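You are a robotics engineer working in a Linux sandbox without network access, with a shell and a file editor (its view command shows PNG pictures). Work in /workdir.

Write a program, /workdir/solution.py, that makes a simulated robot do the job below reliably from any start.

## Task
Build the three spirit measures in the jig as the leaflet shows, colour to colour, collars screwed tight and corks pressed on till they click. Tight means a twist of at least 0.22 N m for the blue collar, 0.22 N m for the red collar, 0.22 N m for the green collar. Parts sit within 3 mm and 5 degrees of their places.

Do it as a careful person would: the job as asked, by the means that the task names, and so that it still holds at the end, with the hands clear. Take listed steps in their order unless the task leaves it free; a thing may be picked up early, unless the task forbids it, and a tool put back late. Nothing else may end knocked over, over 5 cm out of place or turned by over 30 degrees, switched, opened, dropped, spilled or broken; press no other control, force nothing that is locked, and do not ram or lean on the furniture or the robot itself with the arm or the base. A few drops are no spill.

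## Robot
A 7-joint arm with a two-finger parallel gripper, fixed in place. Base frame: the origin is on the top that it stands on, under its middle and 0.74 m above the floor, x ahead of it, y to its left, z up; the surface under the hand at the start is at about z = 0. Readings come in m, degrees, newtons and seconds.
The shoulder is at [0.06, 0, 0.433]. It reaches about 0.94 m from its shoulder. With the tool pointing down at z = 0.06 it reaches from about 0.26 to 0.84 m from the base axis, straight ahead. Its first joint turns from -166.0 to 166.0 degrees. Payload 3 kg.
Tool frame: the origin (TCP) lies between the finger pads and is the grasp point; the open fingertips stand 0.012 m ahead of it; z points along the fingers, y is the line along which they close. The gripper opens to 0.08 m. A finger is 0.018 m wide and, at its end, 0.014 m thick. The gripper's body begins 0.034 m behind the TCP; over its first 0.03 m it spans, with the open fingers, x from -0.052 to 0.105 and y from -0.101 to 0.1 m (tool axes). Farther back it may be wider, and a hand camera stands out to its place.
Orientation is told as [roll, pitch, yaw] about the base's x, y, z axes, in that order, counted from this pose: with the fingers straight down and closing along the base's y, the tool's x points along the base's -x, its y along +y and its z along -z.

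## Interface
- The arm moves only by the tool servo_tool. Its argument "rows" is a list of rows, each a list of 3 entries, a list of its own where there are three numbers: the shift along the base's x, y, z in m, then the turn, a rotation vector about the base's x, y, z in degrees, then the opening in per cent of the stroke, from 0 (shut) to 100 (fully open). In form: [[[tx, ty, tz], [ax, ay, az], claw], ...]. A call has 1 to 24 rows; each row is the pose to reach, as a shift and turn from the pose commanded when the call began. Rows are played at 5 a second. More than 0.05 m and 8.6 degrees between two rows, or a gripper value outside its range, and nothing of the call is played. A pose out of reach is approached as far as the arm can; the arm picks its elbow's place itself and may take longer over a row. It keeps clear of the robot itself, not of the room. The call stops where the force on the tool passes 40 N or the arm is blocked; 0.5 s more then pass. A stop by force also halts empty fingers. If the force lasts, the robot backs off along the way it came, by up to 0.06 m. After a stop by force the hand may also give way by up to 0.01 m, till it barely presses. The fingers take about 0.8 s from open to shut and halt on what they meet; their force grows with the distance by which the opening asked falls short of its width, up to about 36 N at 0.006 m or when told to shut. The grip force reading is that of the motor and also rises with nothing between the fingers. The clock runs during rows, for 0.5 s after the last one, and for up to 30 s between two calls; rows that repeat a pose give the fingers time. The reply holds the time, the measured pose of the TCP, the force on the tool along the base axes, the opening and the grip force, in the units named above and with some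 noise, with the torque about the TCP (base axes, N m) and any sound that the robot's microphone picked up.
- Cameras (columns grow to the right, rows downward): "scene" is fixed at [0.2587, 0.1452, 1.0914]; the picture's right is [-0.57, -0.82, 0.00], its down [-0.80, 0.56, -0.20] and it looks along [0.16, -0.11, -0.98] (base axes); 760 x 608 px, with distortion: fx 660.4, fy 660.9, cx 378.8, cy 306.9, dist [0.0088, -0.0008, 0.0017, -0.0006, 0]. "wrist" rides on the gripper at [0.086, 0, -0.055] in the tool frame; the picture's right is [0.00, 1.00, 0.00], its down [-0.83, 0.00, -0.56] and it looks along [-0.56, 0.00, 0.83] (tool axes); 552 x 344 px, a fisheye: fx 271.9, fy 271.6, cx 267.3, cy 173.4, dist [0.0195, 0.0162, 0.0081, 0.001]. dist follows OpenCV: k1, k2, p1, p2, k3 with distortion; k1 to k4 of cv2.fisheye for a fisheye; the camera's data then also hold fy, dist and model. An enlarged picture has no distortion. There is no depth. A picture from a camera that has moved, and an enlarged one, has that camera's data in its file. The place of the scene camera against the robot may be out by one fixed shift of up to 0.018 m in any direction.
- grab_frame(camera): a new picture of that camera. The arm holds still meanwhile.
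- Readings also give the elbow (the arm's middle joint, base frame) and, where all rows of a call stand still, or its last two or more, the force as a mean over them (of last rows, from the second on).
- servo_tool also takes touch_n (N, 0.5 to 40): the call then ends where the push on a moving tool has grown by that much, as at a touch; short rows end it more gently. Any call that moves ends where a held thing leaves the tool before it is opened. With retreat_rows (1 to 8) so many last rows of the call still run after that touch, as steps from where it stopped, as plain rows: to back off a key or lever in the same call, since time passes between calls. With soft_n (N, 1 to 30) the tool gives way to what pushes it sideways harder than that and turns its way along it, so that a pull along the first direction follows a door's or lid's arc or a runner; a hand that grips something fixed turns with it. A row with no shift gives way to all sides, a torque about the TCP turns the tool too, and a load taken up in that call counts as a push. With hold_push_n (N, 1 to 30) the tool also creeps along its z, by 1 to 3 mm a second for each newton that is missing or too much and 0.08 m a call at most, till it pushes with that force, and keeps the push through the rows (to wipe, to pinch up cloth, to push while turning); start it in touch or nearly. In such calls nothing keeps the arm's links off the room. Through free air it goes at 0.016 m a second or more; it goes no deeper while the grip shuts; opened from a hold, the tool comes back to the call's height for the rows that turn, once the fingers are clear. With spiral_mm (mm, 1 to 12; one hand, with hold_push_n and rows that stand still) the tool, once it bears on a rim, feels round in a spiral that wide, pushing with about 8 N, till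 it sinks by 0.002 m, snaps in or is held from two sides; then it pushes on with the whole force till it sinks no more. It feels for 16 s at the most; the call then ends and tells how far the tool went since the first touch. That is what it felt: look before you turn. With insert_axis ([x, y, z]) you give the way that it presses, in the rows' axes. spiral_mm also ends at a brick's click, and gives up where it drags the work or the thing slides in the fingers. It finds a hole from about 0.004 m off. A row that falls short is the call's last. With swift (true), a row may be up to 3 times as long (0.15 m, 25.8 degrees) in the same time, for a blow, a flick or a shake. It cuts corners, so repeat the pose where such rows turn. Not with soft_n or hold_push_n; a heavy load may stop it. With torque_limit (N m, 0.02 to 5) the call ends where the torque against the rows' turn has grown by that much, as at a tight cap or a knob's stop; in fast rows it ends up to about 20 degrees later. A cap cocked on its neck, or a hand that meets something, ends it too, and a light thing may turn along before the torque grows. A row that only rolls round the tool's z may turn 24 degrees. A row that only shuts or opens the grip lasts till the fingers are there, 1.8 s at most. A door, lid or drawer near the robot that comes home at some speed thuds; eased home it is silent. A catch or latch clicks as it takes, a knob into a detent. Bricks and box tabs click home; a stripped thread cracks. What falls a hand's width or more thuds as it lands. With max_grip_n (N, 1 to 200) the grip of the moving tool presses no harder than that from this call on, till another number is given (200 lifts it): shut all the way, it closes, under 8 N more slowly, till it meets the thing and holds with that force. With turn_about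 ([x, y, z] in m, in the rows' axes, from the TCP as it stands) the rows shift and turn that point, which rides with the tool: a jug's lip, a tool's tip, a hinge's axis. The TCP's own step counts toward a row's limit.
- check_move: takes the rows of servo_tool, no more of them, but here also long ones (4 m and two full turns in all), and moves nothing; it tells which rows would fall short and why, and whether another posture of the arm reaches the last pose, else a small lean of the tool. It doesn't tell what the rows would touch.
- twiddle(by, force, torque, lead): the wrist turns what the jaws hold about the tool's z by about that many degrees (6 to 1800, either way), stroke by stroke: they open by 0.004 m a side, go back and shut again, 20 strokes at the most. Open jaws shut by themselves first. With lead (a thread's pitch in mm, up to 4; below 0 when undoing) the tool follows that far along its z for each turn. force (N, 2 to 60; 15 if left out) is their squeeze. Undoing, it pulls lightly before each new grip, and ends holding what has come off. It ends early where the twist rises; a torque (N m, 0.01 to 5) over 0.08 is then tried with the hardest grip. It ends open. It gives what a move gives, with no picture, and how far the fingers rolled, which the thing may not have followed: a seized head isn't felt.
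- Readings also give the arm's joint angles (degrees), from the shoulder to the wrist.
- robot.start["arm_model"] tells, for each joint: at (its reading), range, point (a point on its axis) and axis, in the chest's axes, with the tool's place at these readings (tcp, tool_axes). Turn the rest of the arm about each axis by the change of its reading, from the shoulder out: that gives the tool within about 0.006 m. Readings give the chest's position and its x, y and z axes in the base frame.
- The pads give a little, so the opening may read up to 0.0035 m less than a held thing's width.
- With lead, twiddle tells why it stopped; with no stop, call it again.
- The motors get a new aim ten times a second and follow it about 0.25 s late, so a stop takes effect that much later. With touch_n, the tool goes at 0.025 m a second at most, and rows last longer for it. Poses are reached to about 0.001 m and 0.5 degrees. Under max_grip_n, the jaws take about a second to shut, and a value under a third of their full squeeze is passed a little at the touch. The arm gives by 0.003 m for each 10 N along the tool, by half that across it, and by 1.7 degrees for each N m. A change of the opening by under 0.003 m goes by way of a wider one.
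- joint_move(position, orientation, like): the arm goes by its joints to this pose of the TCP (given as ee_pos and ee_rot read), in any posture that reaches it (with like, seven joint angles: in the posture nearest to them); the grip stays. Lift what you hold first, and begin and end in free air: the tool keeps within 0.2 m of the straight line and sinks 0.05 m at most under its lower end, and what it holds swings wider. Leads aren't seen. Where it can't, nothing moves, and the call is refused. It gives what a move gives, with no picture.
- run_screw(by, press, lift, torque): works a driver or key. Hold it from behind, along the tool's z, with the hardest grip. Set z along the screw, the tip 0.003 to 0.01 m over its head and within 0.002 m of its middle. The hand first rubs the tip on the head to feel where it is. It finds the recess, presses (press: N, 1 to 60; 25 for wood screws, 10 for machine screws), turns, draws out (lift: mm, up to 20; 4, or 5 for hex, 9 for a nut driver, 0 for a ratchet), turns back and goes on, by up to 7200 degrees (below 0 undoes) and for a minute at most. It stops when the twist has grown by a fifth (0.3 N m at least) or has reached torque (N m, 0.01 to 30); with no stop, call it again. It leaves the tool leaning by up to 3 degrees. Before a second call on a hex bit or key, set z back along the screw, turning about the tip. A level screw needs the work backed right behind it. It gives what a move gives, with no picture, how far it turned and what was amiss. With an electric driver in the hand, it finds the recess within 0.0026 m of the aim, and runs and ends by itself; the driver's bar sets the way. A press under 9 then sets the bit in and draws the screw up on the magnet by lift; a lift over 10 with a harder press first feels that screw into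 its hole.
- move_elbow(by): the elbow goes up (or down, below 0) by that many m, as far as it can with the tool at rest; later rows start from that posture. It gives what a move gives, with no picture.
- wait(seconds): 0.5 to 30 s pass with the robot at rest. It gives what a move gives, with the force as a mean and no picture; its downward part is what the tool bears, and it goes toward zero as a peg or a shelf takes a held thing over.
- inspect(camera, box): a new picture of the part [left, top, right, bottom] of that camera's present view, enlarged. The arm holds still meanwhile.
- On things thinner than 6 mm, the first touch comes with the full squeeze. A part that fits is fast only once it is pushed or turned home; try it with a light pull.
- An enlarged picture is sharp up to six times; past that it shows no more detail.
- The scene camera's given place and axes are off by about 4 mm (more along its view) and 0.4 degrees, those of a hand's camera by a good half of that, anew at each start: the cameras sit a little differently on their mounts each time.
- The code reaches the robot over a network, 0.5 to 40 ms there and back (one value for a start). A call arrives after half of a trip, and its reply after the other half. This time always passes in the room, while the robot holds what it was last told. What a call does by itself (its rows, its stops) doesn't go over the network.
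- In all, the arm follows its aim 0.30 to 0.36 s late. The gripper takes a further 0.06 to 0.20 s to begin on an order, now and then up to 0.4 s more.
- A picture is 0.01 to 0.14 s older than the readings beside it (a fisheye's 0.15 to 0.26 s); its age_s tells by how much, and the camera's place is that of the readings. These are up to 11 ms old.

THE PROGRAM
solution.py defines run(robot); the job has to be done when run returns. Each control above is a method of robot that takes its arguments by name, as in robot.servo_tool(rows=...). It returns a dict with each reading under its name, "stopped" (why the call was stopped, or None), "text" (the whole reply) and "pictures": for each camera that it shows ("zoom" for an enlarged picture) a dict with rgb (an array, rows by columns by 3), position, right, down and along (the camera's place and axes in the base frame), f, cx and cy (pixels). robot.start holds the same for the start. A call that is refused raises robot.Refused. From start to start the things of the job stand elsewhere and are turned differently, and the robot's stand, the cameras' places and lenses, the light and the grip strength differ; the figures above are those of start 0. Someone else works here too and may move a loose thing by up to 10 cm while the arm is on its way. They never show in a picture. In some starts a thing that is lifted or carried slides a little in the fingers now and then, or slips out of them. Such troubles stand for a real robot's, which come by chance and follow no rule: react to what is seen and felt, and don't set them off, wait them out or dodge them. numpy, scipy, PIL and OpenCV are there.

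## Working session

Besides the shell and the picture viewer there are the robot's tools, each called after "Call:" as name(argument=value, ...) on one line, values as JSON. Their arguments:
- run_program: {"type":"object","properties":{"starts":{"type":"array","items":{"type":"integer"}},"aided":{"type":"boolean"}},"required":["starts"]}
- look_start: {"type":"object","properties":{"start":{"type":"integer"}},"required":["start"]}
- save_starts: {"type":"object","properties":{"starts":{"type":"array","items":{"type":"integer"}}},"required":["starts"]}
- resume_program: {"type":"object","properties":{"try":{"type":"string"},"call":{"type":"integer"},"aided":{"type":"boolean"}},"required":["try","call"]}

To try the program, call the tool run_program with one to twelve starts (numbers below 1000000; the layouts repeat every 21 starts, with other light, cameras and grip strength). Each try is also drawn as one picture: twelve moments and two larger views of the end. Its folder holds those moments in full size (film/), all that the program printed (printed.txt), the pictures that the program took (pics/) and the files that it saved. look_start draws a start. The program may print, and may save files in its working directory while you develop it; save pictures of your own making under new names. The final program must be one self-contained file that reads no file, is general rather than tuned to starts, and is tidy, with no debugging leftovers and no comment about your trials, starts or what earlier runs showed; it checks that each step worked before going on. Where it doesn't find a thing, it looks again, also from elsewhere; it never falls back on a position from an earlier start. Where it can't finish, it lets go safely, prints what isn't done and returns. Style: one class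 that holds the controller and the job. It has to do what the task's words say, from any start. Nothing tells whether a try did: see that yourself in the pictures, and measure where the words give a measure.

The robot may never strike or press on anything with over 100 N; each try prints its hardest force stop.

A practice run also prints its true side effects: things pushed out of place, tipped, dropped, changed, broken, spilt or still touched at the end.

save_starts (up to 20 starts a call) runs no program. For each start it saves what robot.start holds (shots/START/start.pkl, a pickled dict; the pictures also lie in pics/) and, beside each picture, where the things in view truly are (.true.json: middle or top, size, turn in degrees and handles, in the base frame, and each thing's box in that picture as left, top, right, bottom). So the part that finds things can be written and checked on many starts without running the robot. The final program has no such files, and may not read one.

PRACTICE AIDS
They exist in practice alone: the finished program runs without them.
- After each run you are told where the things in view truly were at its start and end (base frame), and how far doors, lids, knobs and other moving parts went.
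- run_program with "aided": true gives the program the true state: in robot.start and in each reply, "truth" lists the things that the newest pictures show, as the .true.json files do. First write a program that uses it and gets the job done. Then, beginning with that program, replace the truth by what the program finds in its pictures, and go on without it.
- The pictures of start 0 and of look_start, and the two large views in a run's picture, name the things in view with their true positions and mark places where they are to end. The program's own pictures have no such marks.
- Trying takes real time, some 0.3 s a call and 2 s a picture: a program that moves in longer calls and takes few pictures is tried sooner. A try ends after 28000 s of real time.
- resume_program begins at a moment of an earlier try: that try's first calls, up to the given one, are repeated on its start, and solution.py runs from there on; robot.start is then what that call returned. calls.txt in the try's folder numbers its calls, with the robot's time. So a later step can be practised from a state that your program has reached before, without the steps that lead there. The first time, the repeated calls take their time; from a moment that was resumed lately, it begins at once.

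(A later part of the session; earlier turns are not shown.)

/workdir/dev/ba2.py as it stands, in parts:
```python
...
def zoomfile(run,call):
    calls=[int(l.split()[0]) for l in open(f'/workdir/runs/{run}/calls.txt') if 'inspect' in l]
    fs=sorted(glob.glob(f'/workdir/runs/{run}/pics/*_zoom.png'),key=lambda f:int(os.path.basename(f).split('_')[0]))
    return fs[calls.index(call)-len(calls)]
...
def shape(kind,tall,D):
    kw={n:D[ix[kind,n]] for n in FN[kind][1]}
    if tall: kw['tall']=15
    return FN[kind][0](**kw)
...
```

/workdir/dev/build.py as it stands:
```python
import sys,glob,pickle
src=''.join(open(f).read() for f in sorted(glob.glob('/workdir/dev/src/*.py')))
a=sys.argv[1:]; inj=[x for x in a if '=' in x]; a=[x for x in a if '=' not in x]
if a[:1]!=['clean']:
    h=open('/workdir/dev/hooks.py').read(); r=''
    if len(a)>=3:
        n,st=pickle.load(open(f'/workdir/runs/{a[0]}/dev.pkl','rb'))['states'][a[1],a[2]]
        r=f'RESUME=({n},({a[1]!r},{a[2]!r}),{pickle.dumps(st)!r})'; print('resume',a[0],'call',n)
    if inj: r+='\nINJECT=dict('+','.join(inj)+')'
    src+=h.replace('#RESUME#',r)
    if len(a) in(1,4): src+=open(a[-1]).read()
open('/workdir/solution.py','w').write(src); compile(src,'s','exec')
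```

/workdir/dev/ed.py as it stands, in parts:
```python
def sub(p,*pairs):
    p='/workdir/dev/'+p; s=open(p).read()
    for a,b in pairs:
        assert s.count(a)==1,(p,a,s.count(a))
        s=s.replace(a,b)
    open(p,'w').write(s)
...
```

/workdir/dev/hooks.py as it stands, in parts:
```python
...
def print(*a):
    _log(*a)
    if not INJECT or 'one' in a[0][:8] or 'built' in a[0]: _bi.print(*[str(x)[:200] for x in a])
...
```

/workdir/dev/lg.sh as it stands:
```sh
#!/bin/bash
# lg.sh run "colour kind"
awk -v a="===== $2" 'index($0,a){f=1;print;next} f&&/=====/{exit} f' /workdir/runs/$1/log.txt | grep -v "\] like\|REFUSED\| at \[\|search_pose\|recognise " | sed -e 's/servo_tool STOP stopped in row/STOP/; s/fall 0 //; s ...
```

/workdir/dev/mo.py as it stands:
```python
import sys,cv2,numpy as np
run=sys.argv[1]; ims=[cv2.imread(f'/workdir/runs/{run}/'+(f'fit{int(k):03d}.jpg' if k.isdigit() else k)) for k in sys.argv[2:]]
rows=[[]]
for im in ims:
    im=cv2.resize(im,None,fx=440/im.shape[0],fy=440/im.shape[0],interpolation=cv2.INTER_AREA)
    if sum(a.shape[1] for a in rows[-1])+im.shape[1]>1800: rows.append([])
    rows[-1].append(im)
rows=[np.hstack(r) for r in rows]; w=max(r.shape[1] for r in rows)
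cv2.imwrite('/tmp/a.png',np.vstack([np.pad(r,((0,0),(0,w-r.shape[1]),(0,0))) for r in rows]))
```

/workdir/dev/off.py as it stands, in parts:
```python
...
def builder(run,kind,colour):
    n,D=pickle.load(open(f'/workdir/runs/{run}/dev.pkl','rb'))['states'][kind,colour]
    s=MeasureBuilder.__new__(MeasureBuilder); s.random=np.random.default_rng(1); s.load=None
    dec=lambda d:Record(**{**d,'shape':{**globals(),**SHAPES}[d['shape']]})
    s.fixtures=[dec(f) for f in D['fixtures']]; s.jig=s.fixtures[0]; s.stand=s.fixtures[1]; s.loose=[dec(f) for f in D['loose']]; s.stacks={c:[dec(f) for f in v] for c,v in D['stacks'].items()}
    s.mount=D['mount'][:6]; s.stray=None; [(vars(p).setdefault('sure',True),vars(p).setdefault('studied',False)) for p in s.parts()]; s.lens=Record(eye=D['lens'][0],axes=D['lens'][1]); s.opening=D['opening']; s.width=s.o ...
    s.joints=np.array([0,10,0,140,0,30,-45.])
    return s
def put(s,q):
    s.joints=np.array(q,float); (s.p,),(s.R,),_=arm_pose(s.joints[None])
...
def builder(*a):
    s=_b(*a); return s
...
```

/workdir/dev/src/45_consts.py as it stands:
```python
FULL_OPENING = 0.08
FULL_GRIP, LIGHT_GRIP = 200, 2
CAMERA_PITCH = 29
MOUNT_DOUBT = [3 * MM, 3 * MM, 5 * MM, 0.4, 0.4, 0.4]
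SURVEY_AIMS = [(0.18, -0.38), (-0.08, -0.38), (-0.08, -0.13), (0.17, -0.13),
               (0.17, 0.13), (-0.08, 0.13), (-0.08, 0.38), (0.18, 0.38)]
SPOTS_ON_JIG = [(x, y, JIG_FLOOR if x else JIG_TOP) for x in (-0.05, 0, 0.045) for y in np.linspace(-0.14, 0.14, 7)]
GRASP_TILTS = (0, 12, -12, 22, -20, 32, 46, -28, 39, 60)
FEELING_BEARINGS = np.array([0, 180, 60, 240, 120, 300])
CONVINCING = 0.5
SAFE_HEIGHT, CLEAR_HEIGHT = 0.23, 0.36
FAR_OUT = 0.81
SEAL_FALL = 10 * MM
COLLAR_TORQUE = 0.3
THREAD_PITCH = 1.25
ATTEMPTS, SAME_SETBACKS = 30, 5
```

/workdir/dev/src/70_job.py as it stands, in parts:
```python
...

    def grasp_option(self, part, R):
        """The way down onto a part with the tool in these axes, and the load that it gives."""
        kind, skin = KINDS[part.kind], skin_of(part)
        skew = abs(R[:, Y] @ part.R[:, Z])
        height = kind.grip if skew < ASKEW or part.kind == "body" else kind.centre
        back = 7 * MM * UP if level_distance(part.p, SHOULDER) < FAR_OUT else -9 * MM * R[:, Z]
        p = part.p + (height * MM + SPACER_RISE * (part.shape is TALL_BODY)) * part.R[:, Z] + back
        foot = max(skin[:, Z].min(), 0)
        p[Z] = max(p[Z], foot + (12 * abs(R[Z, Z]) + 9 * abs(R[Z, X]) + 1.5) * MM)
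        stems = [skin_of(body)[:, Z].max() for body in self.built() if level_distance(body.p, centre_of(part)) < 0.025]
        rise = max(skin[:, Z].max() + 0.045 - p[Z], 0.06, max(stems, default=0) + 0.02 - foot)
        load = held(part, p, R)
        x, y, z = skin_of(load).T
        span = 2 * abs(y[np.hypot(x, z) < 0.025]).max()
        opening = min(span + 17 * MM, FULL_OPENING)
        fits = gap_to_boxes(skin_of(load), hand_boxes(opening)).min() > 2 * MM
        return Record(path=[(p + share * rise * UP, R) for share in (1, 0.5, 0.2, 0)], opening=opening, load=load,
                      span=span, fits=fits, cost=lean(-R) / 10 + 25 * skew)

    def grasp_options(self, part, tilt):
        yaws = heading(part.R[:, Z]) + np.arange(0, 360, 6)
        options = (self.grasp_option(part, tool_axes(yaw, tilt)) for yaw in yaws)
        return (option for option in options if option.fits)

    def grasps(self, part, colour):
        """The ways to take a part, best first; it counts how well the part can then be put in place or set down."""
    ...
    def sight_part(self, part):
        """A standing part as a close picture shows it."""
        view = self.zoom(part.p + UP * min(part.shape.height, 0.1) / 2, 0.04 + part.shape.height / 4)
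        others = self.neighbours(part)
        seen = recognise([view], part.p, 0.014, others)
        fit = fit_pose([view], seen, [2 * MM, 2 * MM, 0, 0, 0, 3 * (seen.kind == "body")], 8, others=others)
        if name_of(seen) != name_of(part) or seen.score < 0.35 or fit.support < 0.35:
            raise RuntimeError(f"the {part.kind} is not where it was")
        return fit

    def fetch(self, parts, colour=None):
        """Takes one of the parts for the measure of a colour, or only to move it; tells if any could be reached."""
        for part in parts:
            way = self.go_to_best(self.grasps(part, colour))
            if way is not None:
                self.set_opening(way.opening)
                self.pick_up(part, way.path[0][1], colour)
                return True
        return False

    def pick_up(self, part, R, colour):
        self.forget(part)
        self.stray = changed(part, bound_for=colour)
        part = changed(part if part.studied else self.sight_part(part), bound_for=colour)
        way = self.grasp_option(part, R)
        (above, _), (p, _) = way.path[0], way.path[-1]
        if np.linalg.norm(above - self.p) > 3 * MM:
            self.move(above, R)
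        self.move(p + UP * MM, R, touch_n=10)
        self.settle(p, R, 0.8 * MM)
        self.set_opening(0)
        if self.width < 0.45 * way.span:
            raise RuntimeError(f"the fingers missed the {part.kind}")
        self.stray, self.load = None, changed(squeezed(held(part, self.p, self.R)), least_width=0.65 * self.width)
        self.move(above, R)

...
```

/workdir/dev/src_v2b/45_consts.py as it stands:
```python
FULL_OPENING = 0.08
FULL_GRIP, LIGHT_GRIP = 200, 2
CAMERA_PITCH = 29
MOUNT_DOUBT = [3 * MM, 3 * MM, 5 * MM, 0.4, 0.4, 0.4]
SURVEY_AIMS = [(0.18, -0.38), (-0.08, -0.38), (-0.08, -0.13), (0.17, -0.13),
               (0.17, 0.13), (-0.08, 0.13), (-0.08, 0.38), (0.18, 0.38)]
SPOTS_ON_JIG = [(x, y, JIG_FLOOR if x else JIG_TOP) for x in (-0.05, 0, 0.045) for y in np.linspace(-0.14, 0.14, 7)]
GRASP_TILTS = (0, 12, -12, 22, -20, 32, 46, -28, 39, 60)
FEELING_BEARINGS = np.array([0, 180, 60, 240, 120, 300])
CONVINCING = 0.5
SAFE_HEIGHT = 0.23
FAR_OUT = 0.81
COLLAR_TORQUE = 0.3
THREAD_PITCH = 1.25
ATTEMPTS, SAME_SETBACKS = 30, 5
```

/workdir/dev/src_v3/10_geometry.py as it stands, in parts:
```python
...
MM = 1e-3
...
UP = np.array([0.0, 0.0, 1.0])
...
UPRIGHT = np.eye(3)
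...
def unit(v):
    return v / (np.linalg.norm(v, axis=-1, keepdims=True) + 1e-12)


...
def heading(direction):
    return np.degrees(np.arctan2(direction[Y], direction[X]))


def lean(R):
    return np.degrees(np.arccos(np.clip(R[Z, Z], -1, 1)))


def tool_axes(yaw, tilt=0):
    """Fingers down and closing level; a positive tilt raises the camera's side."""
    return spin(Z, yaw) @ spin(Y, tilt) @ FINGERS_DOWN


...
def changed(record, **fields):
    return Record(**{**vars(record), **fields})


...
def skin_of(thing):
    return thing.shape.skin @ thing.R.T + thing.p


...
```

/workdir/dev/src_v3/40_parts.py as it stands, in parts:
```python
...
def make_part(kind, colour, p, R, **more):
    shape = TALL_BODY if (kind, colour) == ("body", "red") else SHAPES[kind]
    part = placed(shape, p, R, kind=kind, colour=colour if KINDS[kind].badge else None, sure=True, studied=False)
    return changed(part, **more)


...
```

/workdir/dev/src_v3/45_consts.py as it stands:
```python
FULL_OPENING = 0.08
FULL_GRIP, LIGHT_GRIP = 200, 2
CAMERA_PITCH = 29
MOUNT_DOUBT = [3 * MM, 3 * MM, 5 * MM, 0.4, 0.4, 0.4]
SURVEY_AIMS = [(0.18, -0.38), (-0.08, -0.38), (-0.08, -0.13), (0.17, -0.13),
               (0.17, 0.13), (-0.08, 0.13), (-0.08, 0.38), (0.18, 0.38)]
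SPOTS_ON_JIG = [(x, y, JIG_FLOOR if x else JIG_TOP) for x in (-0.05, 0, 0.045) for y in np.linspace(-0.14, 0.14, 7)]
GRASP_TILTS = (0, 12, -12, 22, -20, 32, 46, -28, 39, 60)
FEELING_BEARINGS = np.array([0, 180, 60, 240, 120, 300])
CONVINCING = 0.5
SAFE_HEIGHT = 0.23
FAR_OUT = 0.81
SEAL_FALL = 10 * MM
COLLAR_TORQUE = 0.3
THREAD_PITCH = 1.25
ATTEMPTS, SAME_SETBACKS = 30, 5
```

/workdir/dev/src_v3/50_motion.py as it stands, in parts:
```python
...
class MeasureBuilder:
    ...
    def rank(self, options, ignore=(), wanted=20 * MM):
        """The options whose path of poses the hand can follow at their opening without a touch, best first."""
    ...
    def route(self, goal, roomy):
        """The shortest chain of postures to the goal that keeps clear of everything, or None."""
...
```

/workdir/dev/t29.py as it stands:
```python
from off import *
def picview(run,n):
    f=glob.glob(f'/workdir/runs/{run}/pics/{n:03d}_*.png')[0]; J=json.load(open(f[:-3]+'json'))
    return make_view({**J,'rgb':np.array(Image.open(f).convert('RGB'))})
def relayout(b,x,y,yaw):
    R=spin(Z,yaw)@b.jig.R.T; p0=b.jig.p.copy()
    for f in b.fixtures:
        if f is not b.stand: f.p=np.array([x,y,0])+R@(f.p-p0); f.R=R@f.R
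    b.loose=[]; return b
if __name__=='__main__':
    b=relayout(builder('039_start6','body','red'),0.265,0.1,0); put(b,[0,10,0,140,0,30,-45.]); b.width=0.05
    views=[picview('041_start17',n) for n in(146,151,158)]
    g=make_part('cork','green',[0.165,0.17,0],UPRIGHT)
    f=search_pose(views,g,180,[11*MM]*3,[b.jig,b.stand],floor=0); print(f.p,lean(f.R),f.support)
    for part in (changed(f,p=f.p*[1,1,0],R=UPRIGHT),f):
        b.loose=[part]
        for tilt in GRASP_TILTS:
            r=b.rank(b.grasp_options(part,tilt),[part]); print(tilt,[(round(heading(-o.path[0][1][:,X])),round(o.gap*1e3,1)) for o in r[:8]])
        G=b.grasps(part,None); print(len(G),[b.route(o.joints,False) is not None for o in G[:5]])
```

View /tmp/a.png

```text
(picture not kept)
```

```bash
cd /workdir/dev; cat > t31.py <<'EOF'
from t29 import *
b=relayout(builder('039_start6','body','red'),0.264,0.1,0); put(b,[0,10,0,140,0,30,-45.]); b.width=0.05
def slanted(o,k,dz=0):
    (a,R),(p,_)=o.path[0],o.path[-1]; rise=(a-p)[Z]; p=p-dz*R[:,Z]
    d=UP-k*unit(R[:,Z]*[1,1,0]+1e-9)
    return changed(o,path=[(p+s*rise*d,R) for s in(1,.5,.2,0)])
for kind,xs in (('cork',(0.15,0.159,0.162)),('plunger',(0.158,)),('collar',(0.169,0.177)),('seal',(0.167,0.179)),('spacer',(0.165,))):
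  for x in xs:
    part=make_part(kind,'green',[x,0.172,0],UPRIGHT); b.loose=[part]
    for k,dz in ((0.4,0),(0.4,4*MM)):
        out=[]
        for tilt in range(-40,70,4):
            os_=[b.grasp_option(part,tool_axes(y,tilt)) for y in(-12,-6,0,6,12,168,174,180,186,192)]
            r=b.rank([slanted(o,k,dz) for o in os_ if o.fits],[part])
            if r: o=max(r,key=lambda o:o.gap); out.append((tilt,round(heading(-o.path[0][1][:,X])),float(round(o.gap*1e3,1))))
        print(kind,x,k,dz,out)
EOF
python t31.py
```

```text
cork 0.15 0.4 0 [(28, 0, 2.1), (32, 0, 3.4), (36, 0, 5.8), (40, 0, 8.5), (44, 0, 9.3), (48, 6, 6.9), (52, 0, 3.3)]
cork 0.15 0.4 0.004 [(28, 0, 1.4), (32, 0, 4.5), (36, 0, 7.5), (40, 0, 10.6), (44, 0, 10.7), (48, 6, 6.7), (52, 6, 3.8)]
cork 0.159 0.4 0 [(28, 12, 2.1), (32, 6, 4.7), (36, 0, 7.0), (40, 0, 5.6), (44, 0, 4.3), (48, 0, 2.9)]
cork 0.159 0.4 0.004 [(24, 6, 2.7), (28, 6, 5.6), (32, 0, 8.1), (36, 0, 10.2), (40, 0, 7.0), (44, 0, 2.4), (48, 0, 1.9)]
cork 0.162 0.4 0 [(28, 0, 2.1), (32, 6, 4.7), (36, 12, 7.0), (40, 0, 3.9), (44, 0, 1.3), (48, 0, 1.8)]
cork 0.162 0.4 0.004 [(24, 0, 2.7), (28, 0, 5.6), (32, 6, 8.1), (36, 0, 10.2), (40, 12, 6.8), (44, 6, 1.8)]
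plunger 0.158 0.4 0 [(24, 0, 1.0), (28, 0, 4.1), (32, 0, 6.7), (36, 0, 9.0), (40, 0, 7.7), (44, 0, 5.4), (48, 6, 4.9)]
plunger 0.158 0.4 0.004 [(20, 0, 1.3), (24, 0, 4.7), (28, 0, 7.6), (32, 0, 10.1), (36, 0, 12.2), (40, 0, 9.2), (44, 0, 4.6), (48, 0, 2.9), (52, 0, 1.9)]
collar 0.169 0.4 0 []
collar 0.169 0.4 0.004 []
collar 0.177 0.4 0 []
collar 0.177 0.4 0.004 [(-28, 168, 2.0), (-24, 180, 1.1), (36, 0, 2.3)]
seal 0.167 0.4 0 []
seal 0.167 0.4 0.004 []
seal 0.179 0.4 0 []
seal 0.179 0.4 0.004 [(-28, 168, 2.0), (-24, 180, 3.1), (36, 6, 2.3)]
spacer 0.165 0.4 0 [(28, -6, 1.1), (32, 0, 3.7), (36, -6, 6.0), (40, 12, 2.7)]
spacer 0.165 0.4 0.004 [(24, 0, 1.7), (28, 0, 4.6), (32, 12, 7.1), (36, 0, 9.2), (40, 6, 5.8)]
```

```bash
cd /workdir/dev; cat > /tmp/e.py <<'EOF'
import sys; sys.path.insert(0,'/workdir/dev')
from ed import *
J='src/70_job.py'
sub(J,
('''    def grasp_option(self, part, R):
        """The way down onto a part with the tool in these axes, and the load that it gives."""
''','''    def grasp_option(self, part, R, cramped):
        """The way down onto a part with the tool in these axes, and the load that it gives.

        In a cramped place the hand comes in aslant, the way that its fingers point, and takes a shorter hold.
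        """
'''),
('''        stems = [skin_of(body)''','''        p -= cramped * min(5 * MM, part.shape.height / 3) * R[:, Z]
        way_out = UP - cramped * 0.4 * unit(R[:, Z] * [1, 1, 0])
        stems = [skin_of(body)'''),
('''        return Record(path=[(p + share * rise * UP, R) for share in (1, 0.5, 0.2, 0)], opening=opening, load=load,
                      span=span, fits=fits, cost=lean(-R) / 10 + 25 * skew)
''','''        return Record(path=[(p + share * rise * way_out, R) for share in (1, 0.5, 0.2, 0)], opening=opening, load=load,
                      span=span, fits=fits and not (cramped and stems), cramped=cramped,
                      cost=lean(-R) / 10 + 25 * skew + cramped)
'''),
('''    def grasp_options(self, part, tilt):
''','''    def grasp_options(self, part, tilt, cramped=False):
'''),
('self.grasp_option(part, tool_axes(yaw, tilt)) for','self.grasp_option(part, tool_axes(yaw, tilt), cramped) for'),
('''        for tilt in GRASP_TILTS:
            onward = None
            for option in self.rank(self.grasp_options(part, tilt), [part])[:None if standing else 5]:
''','''        for tilt in GRASP_TILTS + CRAMPED_TILTS:
            cramped, onward = tilt in CRAMPED_TILTS, None
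            if cramped and any(option.gap > 6 * MM for option in ranked):
                break
            for option in self.rank(self.grasp_options(part, tilt, cramped), [part])[:None if standing else 5]:
'''),
('self.pick_up(part, way.path[0][1], colour)','self.pick_up(part, way.path[0][1], way.cramped, colour)'),
('def pick_up(self, part, R, colour):','def pick_up(self, part, R, cramped, colour):'),
('way = self.grasp_option(part, R)\n','way = self.grasp_option(part, R, cramped)\n'),
('raise RuntimeError(f"the {part.kind} is not where it was")','raise RuntimeError(f"the {part.kind} was not seen at its place")'),
)
sub('src/45_consts.py',('FEELING_BEARINGS','CRAMPED_TILTS = (36, 28, 43, -24)\nFEELING_BEARINGS'))
EOF
python /tmp/e.py; cat > t32.py <<'EOF'
from t29 import *
b=relayout(builder('039_start6','body','red'),0.264,0.1,0); put(b,[0,10,0,140,0,30,-45.]); b.width=0.05
for kind,xs in (('cork',(0.15,0.162)),('plunger',(0.158,)),('collar',(0.169,0.177)),('seal',(0.167,0.179)),('spacer',(0.165,)),('tube',(0.165,))):
  for x in xs:
    out=[]
    for y in (-0.1,-0.03,0.05,0.12,0.175,0.21):
        part=make_part(kind,'green',[x,y,0],UPRIGHT); b.loose=[part]; G=b.grasps(part,None)
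        out.append((y,)+((round(lean(-G[0].path[0][1])),int(G[0].cramped),float(round(G[0].gap*1e3,1)),b.route(G[0].joints,False) is not None) if G else ()))
    print(kind,x,out)
EOF
python t32.py
```

```text
cork 0.15 [(-0.1,), (-0.03,), (0.05,), (0.12, 36, 1, 6.6, True), (0.175, 36, 1, 8.1, True), (0.21, 36, 1, 8.1, True)]
cork 0.162 [(-0.1,), (-0.03,), (0.05,), (0.12, 36, 1, 11.0, True), (0.175, 36, 1, 11.0, True), (0.21, 36, 1, 11.0, True)]
plunger 0.158 [(-0.1,), (-0.03,), (0.05,), (0.12, 36, 1, 11.0, True), (0.175, 36, 1, 12.8, True), (0.21, 32, 0, 6.4, True)]
collar 0.169 [(-0.1, 46, 0, 2.8, True), (-0.03,), (0.05,), (0.12, 36, 1, 1.2, True), (0.175, 36, 1, 1.2, True), (0.21, 43, 1, 3.0, True)]
collar 0.177 [(-0.1, 46, 0, 8.7, True), (-0.03, 43, 1, 4.6, True), (0.05, 28, 0, 2.0, True), (0.12, 36, 1, 2.8, True), (0.175, 36, 1, 2.8, True), (0.21, 28, 0, 2.7, True)]
seal 0.167 [(-0.1, 46, 0, 1.7, True), (-0.03,), (0.05,), (0.12,), (0.175,), (0.21, 43, 1, 2.1, True)]
seal 0.179 [(-0.1, 46, 0, 8.7, True), (-0.03, 43, 1, 3.4, True), (0.05, 24, 1, 2.5, True), (0.12, 24, 1, 2.2, True), (0.175, 24, 1, 2.2, True), (0.21, 28, 0, 2.7, True)]
spacer 0.165 [(-0.1, 60, 0, 1.1, True), (-0.03,), (0.05,), (0.12, 36, 1, 10.0, True), (0.175, 36, 1, 10.0, True), (0.21, 39, 0, 7.4, True)]
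tube 0.165 [(-0.1, 28, 0, 3.9, True), (-0.03, 28, 0, 3.9, True), (0.05, 28, 0, 3.9, True), (0.12, 36, 1, 12.4, True), (0.175, 36, 1, 15.4, True), (0.21, 32, 0, 13.5, True)]
```

```bash
cd /workdir/dev; python build.py
```

```text
(no output)
```

Call:
run_program(starts=[17,38])

```text
start 17: the program ran to its end; ended at 2056 s after 1049 calls; force stops 0; side effects: none; picture: runs/043_start17/film.png
truly, at the start (base frame, m): blue valve body middle [0.045, 0.315, 0.075], turned -173.0 degrees; seal ring middle [0.285, 0.272, 0.004], turned -70.0 degrees; plunger middle [0.462, 0.173, 0.013], turned -2.0 degrees; sight tube middle [0.267, -0.102, 0.022], turned 61.0 degrees; red valve body middle [0.479, 0.519, 0.082], turned 33.0 degrees; seal ring middle [0.41, 0.382, 0.004], turned 57.0 degrees; plunger middle [0.325, 0.335, 0.013], turned 56.0 degrees; sight tube middle [0.426, -0.255, 0.022], turned 33.0 degrees; spacer ring middle [0.441, -0.138, 0.011], turned 77.0 degrees; green valve body middle [0.431, 0.293, 0.075], turned -50.0 degrees; seal ring middle [0.178, 0.549, 0.004], turned -124.0 degrees; plunger middle [0.156, 0.327, 0.013], turned 69.0 degrees; sight tube middle [0.345, -0.363, 0.022], turned -74.0 degrees; blue collar middle [0.313, -0.261, 0.007], turned -140.0 degrees; blue cork middle [0.378, 0.123, 0.015], turned 79.0 degrees; red collar middle [0.344, -0.154, 0.007], turned -70.0 degrees
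truly, at the end (base frame, m): blue valve body middle [0.265, 0.195, 0.083], turned -90.0 degrees; seal ring middle [0.265, 0.196, 0.071], turned -104.0 degrees; plunger middle [0.265, 0.196, 0.095], turned -133.0 degrees; sight tube middle [0.265, 0.195, 0.097], turned 46.0 degrees; red valve body middle [0.265, 0.1, 0.09], turned -89.0 degrees; seal ring middle [0.265, 0.1, 0.071], turned -78.0 degrees; plunger middle [0.265, 0.101, 0.095], turned -65.0 degrees; sight tube middle [0.265, 0.1, 0.097], turned -134.0 degrees; spacer ring middle [0.266, 0.099, 0.123], turned 147.0 degrees; green valve body middle [0.266, 0.005, 0.083], turned -89.0 degrees; seal ring middle [0.266, 0.006, 0.071], turned -143.0 degrees; plunger middle [0.265, 0.005, 0.095], turned -157.0 degrees; sight tube middle [0.266, 0.006, 0.097], turned 44.0 degrees; blue collar middle [0.265, 0.195, 0.126], turned 41.0 degrees; blue cork middle [0.265, 0.195, 0.149], turned -78.0 degrees; red collar middle [0.265, 0.1, 0.141], turned -139.0 degrees
red plunger: the fingers missed the plunger
blue cork: the cork is not in the fingers
The three measures are built.
real 1938 s cpu 292

start 38: the program ran to its end; ended at 2972 s after 1323 calls; force stops 0; side effects: none; picture: runs/043_start38/film.png
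truly, at the start (base frame, m): blue valve body middle [0.045, 0.315, 0.075], turned -173.0 degrees; seal ring middle [0.285, 0.272, 0.004], turned -70.0 degrees; plunger middle [0.462, 0.173, 0.013], turned -2.0 degrees; sight tube middle [0.267, -0.102, 0.022], turned 61.0 degrees; red valve body middle [0.479, 0.519, 0.082], turned 33.0 degrees; seal ring middle [0.41, 0.382, 0.004], turned 57.0 degrees; plunger middle [0.325, 0.335, 0.013], turned 56.0 degrees; sight tube middle [0.426, -0.255, 0.022], turned 33.0 degrees; spacer ring middle [0.44, -0.138, 0.011], turned 77.0 degrees; green valve body middle [0.431, 0.293, 0.075], turned -50.0 degrees; seal ring middle [0.178, 0.549, 0.004], turned -124.0 degrees; plunger middle [0.156, 0.327, 0.013], turned 69.0 degrees; sight tube middle [0.345, -0.364, 0.022], turned -74.0 degrees; blue collar middle [0.313, -0.261, 0.007], turned -140.0 degrees; blue cork middle [0.378, 0.122, 0.015], turned 79.0 degrees; red collar middle [0.344, -0.154, 0.007], turned -70.0 degrees
truly, at the end (base frame, m): blue valve body middle [0.265, 0.195, 0.083], turned 91.0 degrees; seal ring middle [0.266, 0.195, 0.071], turned -100.0 degrees; plunger middle [0.266, 0.195, 0.095], turned -80.0 degrees; sight tube middle [0.265, 0.195, 0.097], turned 47.0 degrees; red valve body middle [0.491, 0.243, 0.023], turned -132.0 degrees; seal ring middle [0.264, 0.005, 0.071], turned -42.0 degrees; plunger middle [0.264, 0.005, 0.095], turned 57.0 degrees; sight tube middle [0.265, 0.005, 0.097], turned -37.0 degrees; spacer ring middle [0.44, -0.138, 0.011], turned 77.0 degrees; green valve body middle [0.264, 0.005, 0.083], turned 90.0 degrees; seal ring middle [0.178, 0.549, 0.004], turned -124.0 degrees; plunger middle [0.156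, 0.327, 0.013], turned 69.0 degrees; sight tube middle [0.345, -0.364, 0.022], turned -74.0 degrees; blue collar middle [0.265, 0.195, 0.126], turned 19.0 degrees; blue cork middle [0.265, 0.195, 0.149], turned 63.0 degrees; red collar middle [0.344, -0.154, 0.007], turned -70.0 degrees
blue body: the body is not in the fingers
red body: the body is not in the fingers
red body: the body was not found again
red body: the body was not found again
red body: the body was not found again
red body: the body was not found again
red body: the body was not found again
green tube: the tube is not in the fingers
green tube: the tube is not in the fingers
Not done: red body, red seal, red plunger, red tube, red spacer, red collar, red cork
real 8211 s cpu 5942
```

```bash
cd /workdir/dev; ./lg.sh 043_start38 "red body" 330 | grep -v carry | head -30; grep "candidates" ../runs/043_start38/log.txt | awk '{print $4,$5,$6,$NF}' | tr '\n' ';'; ls ../runs/043_start38/pics | grep png | sed 's/_zoom.png//g' | sort -n | awk '$1>200 && $1<480' | tr '\n' ' '
```

```text
[261 550] ===== red body call 261
[261 550] -- attempt 1 call 261
[265 565] way fetch 60 cost 3.6 gap 103 tilt 0 [50 37 2 100 -1 44 -182]
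[268 567] fit012 sight_part body p [479. 518.5 0. ] d [-0.3 -0.3 0. ] rot [0. 0. -0.] sup 0.73
[278 584] joint_move STOP None thud [0.4717, 0.3893, 0.3112] [-0.1, -0.6, 0.2] 0.0
[278 584] red body: the body is not in the fingers
[280 585] -- attempt 2 call 280
[289 598] candidates 3 ['body'] 10 ['body red [491, 314, 35] lean 108 0.38', 'body blue [288, 227, 57] lean 108 0.29', 'body green [565, 329, 20] lean 84 0.21', 'body blue [288, 218, 43] lean 108 0.10'] lowest [] unsure [] 200s
[315 658] candidates 8 ['body'] 47 ['body red [504, 326, 21] lean 96 0.37', 'body green [235, -6, 43] lean 108 0.26', 'body green [235, -5, 43] lean 108 0.25', 'body green [150, -281, 21] lean 96 0.23'] lowest [0.12, 0.12, 0.1, 0.1, 0.09, 0.09] unsure [] 598s
[327 710] fit013 study body p [451.4 323.6 42. ] d [-8.3 -2.4 16. ] rot [55.3 -9.9 -10.6] sup 0.29
[344 751] fit014 study body p [274.4 1.9 81.1] d [-0.6 -6.6 23.8] rot [1.7 -14.6 -15.9] sup 0.24
[355 778] fit015 study body p [278. 18.4 53.8] d [2.9 8.8 -3.6] rot [-19.5 -6.3 12.4] sup 0.26
[367 806] fit016 study body p [179.8 -242.3 43.4] d [-8.6 16.4 17.4] rot [-43.6 -44.5 2.2] sup 0.12
[367 806] red body: the body was not found again
[370 821] -- attempt 3 call 370
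[383 843] candidates 3 ['body'] 11 ['body red [490, 315, 35] lean 108 0.39', 'body blue [265, 260, 57] lean 108 0.24', 'body green [570, 331, 20] lean 84 0.18', 'body red [318, 280, 29] lean 96 0.18'] lowest [] unsure [] 184s
[409 904] candidates 8 ['body'] 53 ['body red [495, 314, 35] lean 108 0.35', 'body red [200, 119, 28] lean 84 0.27', 'body red [204, 107, 43] lean 108 0.25', 'body green [244, -8, 43] lean 108 0.25'] lowest [0.12, 0.12, 0.11, 0.1, 0.1, 0.1] unsure [] 794s
[420 952] fit017 study body p [453.2 339.1 44. ] d [-9.1 -2.2 -5.3] rot [-6.1 -19.4 10.8] sup 0.33
[435 989] fit018 study body p [157.6 117.3 48.9] d [1.4 -9.3 26. ] rot [170.4 -26.9 -15.4] sup 0.21
[448 1019] fit019 study body p [176.3 105.3 99.8] d [14.3 -9.6 42.4] rot [95.2 1.6 -43.5] sup 0.23
[462 1058] fit020 study body p [279.3 -0.3 79.7] d [-4.5 -7.2 22.4] rot [-153.7 -36. -73.8] sup 0.25
[462 1058] red body: the body was not found again
[465 1072] -- attempt 4 call 465
[477 1091] candidates 3 ['body'] 7 ['body red [492, 314, 35] lean 108 0.46', 'body red [305, 275, 45] lean 0 0.16', 'body blue [308, 241, 35] lean 108 0.08', 'body blue [358, 357, 35] lean 108 0.06'] lowest [] unsure [] 135s
[487 1135] fit021 study body p [483.2 364.2 55.7] d [18.5 17.5 6.4] rot [60.8 -115.9 -53.5] sup 0.29
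[514 1177] candidates 8 ['body'] 49 ['body red [504, 324, 21] lean 96 0.39', 'body red [504, 325, 21] lean 96 0.38', 'body green [235, -6, 43] lean 108 0.27', 'body green [166, -288, 21] lean 96 0.25'] lowest [0.1, 0.09, 0.09, 0.08, 0.08, 0.08] unsure [] 684s
[526 1224] fit022 study body p [452.3 328.5 40.1] d [-7.3 4.6 14.1] rot [150.3 -23.4 -3.6] sup 0.32
[539 1260] fit023 study body p [470.6 307.4 49.4] d [10.9 -17.4 23.4] rot [58.8 14.8 -2.6] sup 0.34
[554 1305] fit024 study body p [275.4 8.4 56.7] d [0.5 -0.2 -0.6] rot [-0.8 0.1 0.2] sup 0.25
[564 1331] fit025 study body p [211.2 -288.1 26. ] d [0. -0.2 0. ] rot [-0.3 0.4 -0.5] sup 0.11
8 ['body', 'seal', 11s;8 [] 0 4s;3 ['collar'] 6 5s;3 ['cork'] 13 14s;3 ['body'] 7 172s;3 ['body'] 10 196s;3 ['body'] 10 200s;8 ['body'] 47 598s;3 ['body'] 11 184s;8 ['body'] 53 794s;3 ['body'] 7 135s;8 ['body'] 49 684s;3 ['body'] 6 116s;8 ['body'] 53 702s;3 ['body'] 6 115s;8 ['body'] 52 656s;3 ['body', 'tube'] 186s;8 ['body', 'tube'] 640s;3 ['tube'] 6 8s;235 238 241 246 251 254 286 295 303 314_wrist.png 318 322 325 330 334 337 340 343 346 349 352 356 360 365 371 374 383 389 392 395 400 404 407 408_wrist.png 418 421 424 430 433 436 439 442 445 448 451 455 459 463 469 472 479 
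```

View /workdir/runs/043_start38/film.png

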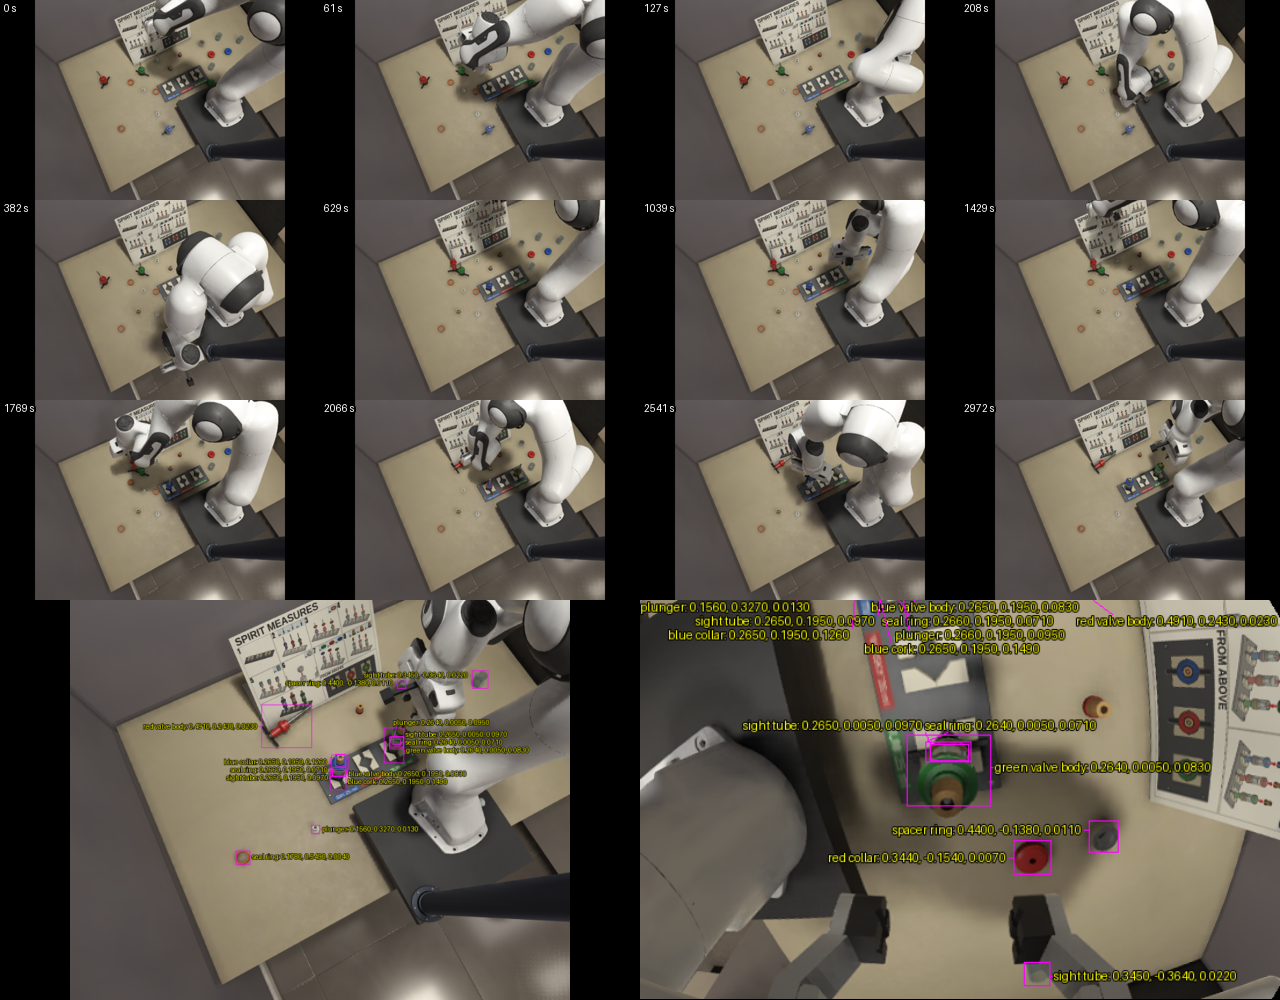

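```bash
cd /workdir/dev; python mo.py 043_start38 13 17 21; ./lg.sh 043_start38 "blue body" 200 | head -32; ./lg.sh 043_start38 "red body" 200 | sed -n 3,7p
```

```text
[48 75] ===== blue body call 48
[51 100] way fetch 4 cost 35.3 gap 5 tilt 43 [0 26 -10 165 -5 32 -5]
[54 102] fit003 sight_part collar p [176.6 -53.1 0. ] d [0. -0. 0.] rot [0. 0. 0.] sup 0.70
[58 112] no way deliver 0
[58 112] carry n 9 zmax 0.09 0.1s
[66 122] way set_down 177 cost 0.5 gap 20 tilt 39 [-44 31 -19 145 -16 40 -17]
[67 125] let go collar green [142, -297, 8] lean 4 force [-0.2, -1.0, 2.1] w 0.0429
[82 149] candidates 3 ['collar'] 6 ['collar green [143, -298, 7] lean 180 0.85', 'collar blue [315, -263, 7] lean 180 0.41', 'collar blue [344, -364, 7] lean 0 0.10', 'collar red [130, -118, 7] lean 1
[93 171] fit004 study collar p [143.4 -298.1 0.3] d [0.6 -0.5 -13.7] rot [0.1 -179.6 0.9] sup 0.69
[97 201] way fetch 10 cost 32.0 gap 11 tilt 36 [22 23 19 162 20 30 10]
[100 204] fit005 sight_part cork p [163. 175.3 0. ] d [0.1 -0.1 0. ] rot [0. 0. 0.] sup 0.86
[105 213] no way deliver 0
[105 213] carry n 9 zmax 0.19 0.1s
[115 225] way set_down 199 cost 0.4 gap 30 tilt 36 [40 37 19 128 29 41 31]
[116 228] STOP 3: touch None [0.2257, 0.4194, 0.0305] [-0.9, 0.5, 0.2] 0.0174
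[116 228] let go cork green [223, 419, 15] lean 0 force [-0.9, 0.5, 0.2] w 0.0174
[129 246] candidates 3 ['cork'] 13 ['cork green [222, 420, 15] lean 0 0.80', 'cork blue [45, 261, 11] lean 98 0.18', 'cork red [185, 544, 11] lean 98 0.15', 'cork red [405, 387, 11] lean 98 0.13'] low
[139 276] fit006 study cork p [222.1 419.4 -0. ] d [0.4 -0.6 -0. ] rot [-0. 0. 0.] sup 0.90
[139 276] -- attempt 1 call 139
[141 292] way fetch 107 cost 2.8 gap 55 tilt 12 [104 -2 -11 163 -5 31 -5]
[144 294] fit007 sight_part body p [44.8 315.4 0. ] d [-0.2 -0.6 0. ] rot [0. 0. 1.4] sup 0.76
[147 302] carry n 14 zmax 0.27 0.7s
[148 304] blue body: the body is not in the fingers
[151 306] -- attempt 2 call 151
[160 320] candidates 3 ['body'] 7 ['body blue [-55, 323, 20] lean 84 0.64', 'body blue [-55, 322, 20] lean 84 0.60', 'body blue [217, 211, 43] lean 108 0.33', 'body red [185, 540, 20] lean 84 0.08'] l
[171 365] fit008 study body p [-10.3 325.9 15.1] d [0.3 3.2 0.2] rot [-171.6 -3.2 17.3] sup 0.77
[171 365] -- attempt 3 call 171
[173 384] way fetch 32 cost 31.7 gap 4 tilt 12 [107 34 -6 138 -110 -16 -149]
[179 393] no way deliver 0
[179 393] carry NONE 0.6s
[179 393] carry NONE 0.8s
[179 393] carry NONE 0.8s
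[265 565] way fetch 60 cost 3.6 gap 103 tilt 0 [50 37 2 100 -1 44 -182]
[268 567] fit012 sight_part body p [479. 518.5 0. ] d [-0.3 -0.3 0. ] rot [0. 0. -0.] sup 0.73
[273 577] carry n 17 zmax 0.39 1.0s
[278 584] joint_move STOP None thud [0.4717, 0.3893, 0.3112] [-0.1, -0.6, 0.2] 0.0
[278 584] red body: the body is not in the fingers
```

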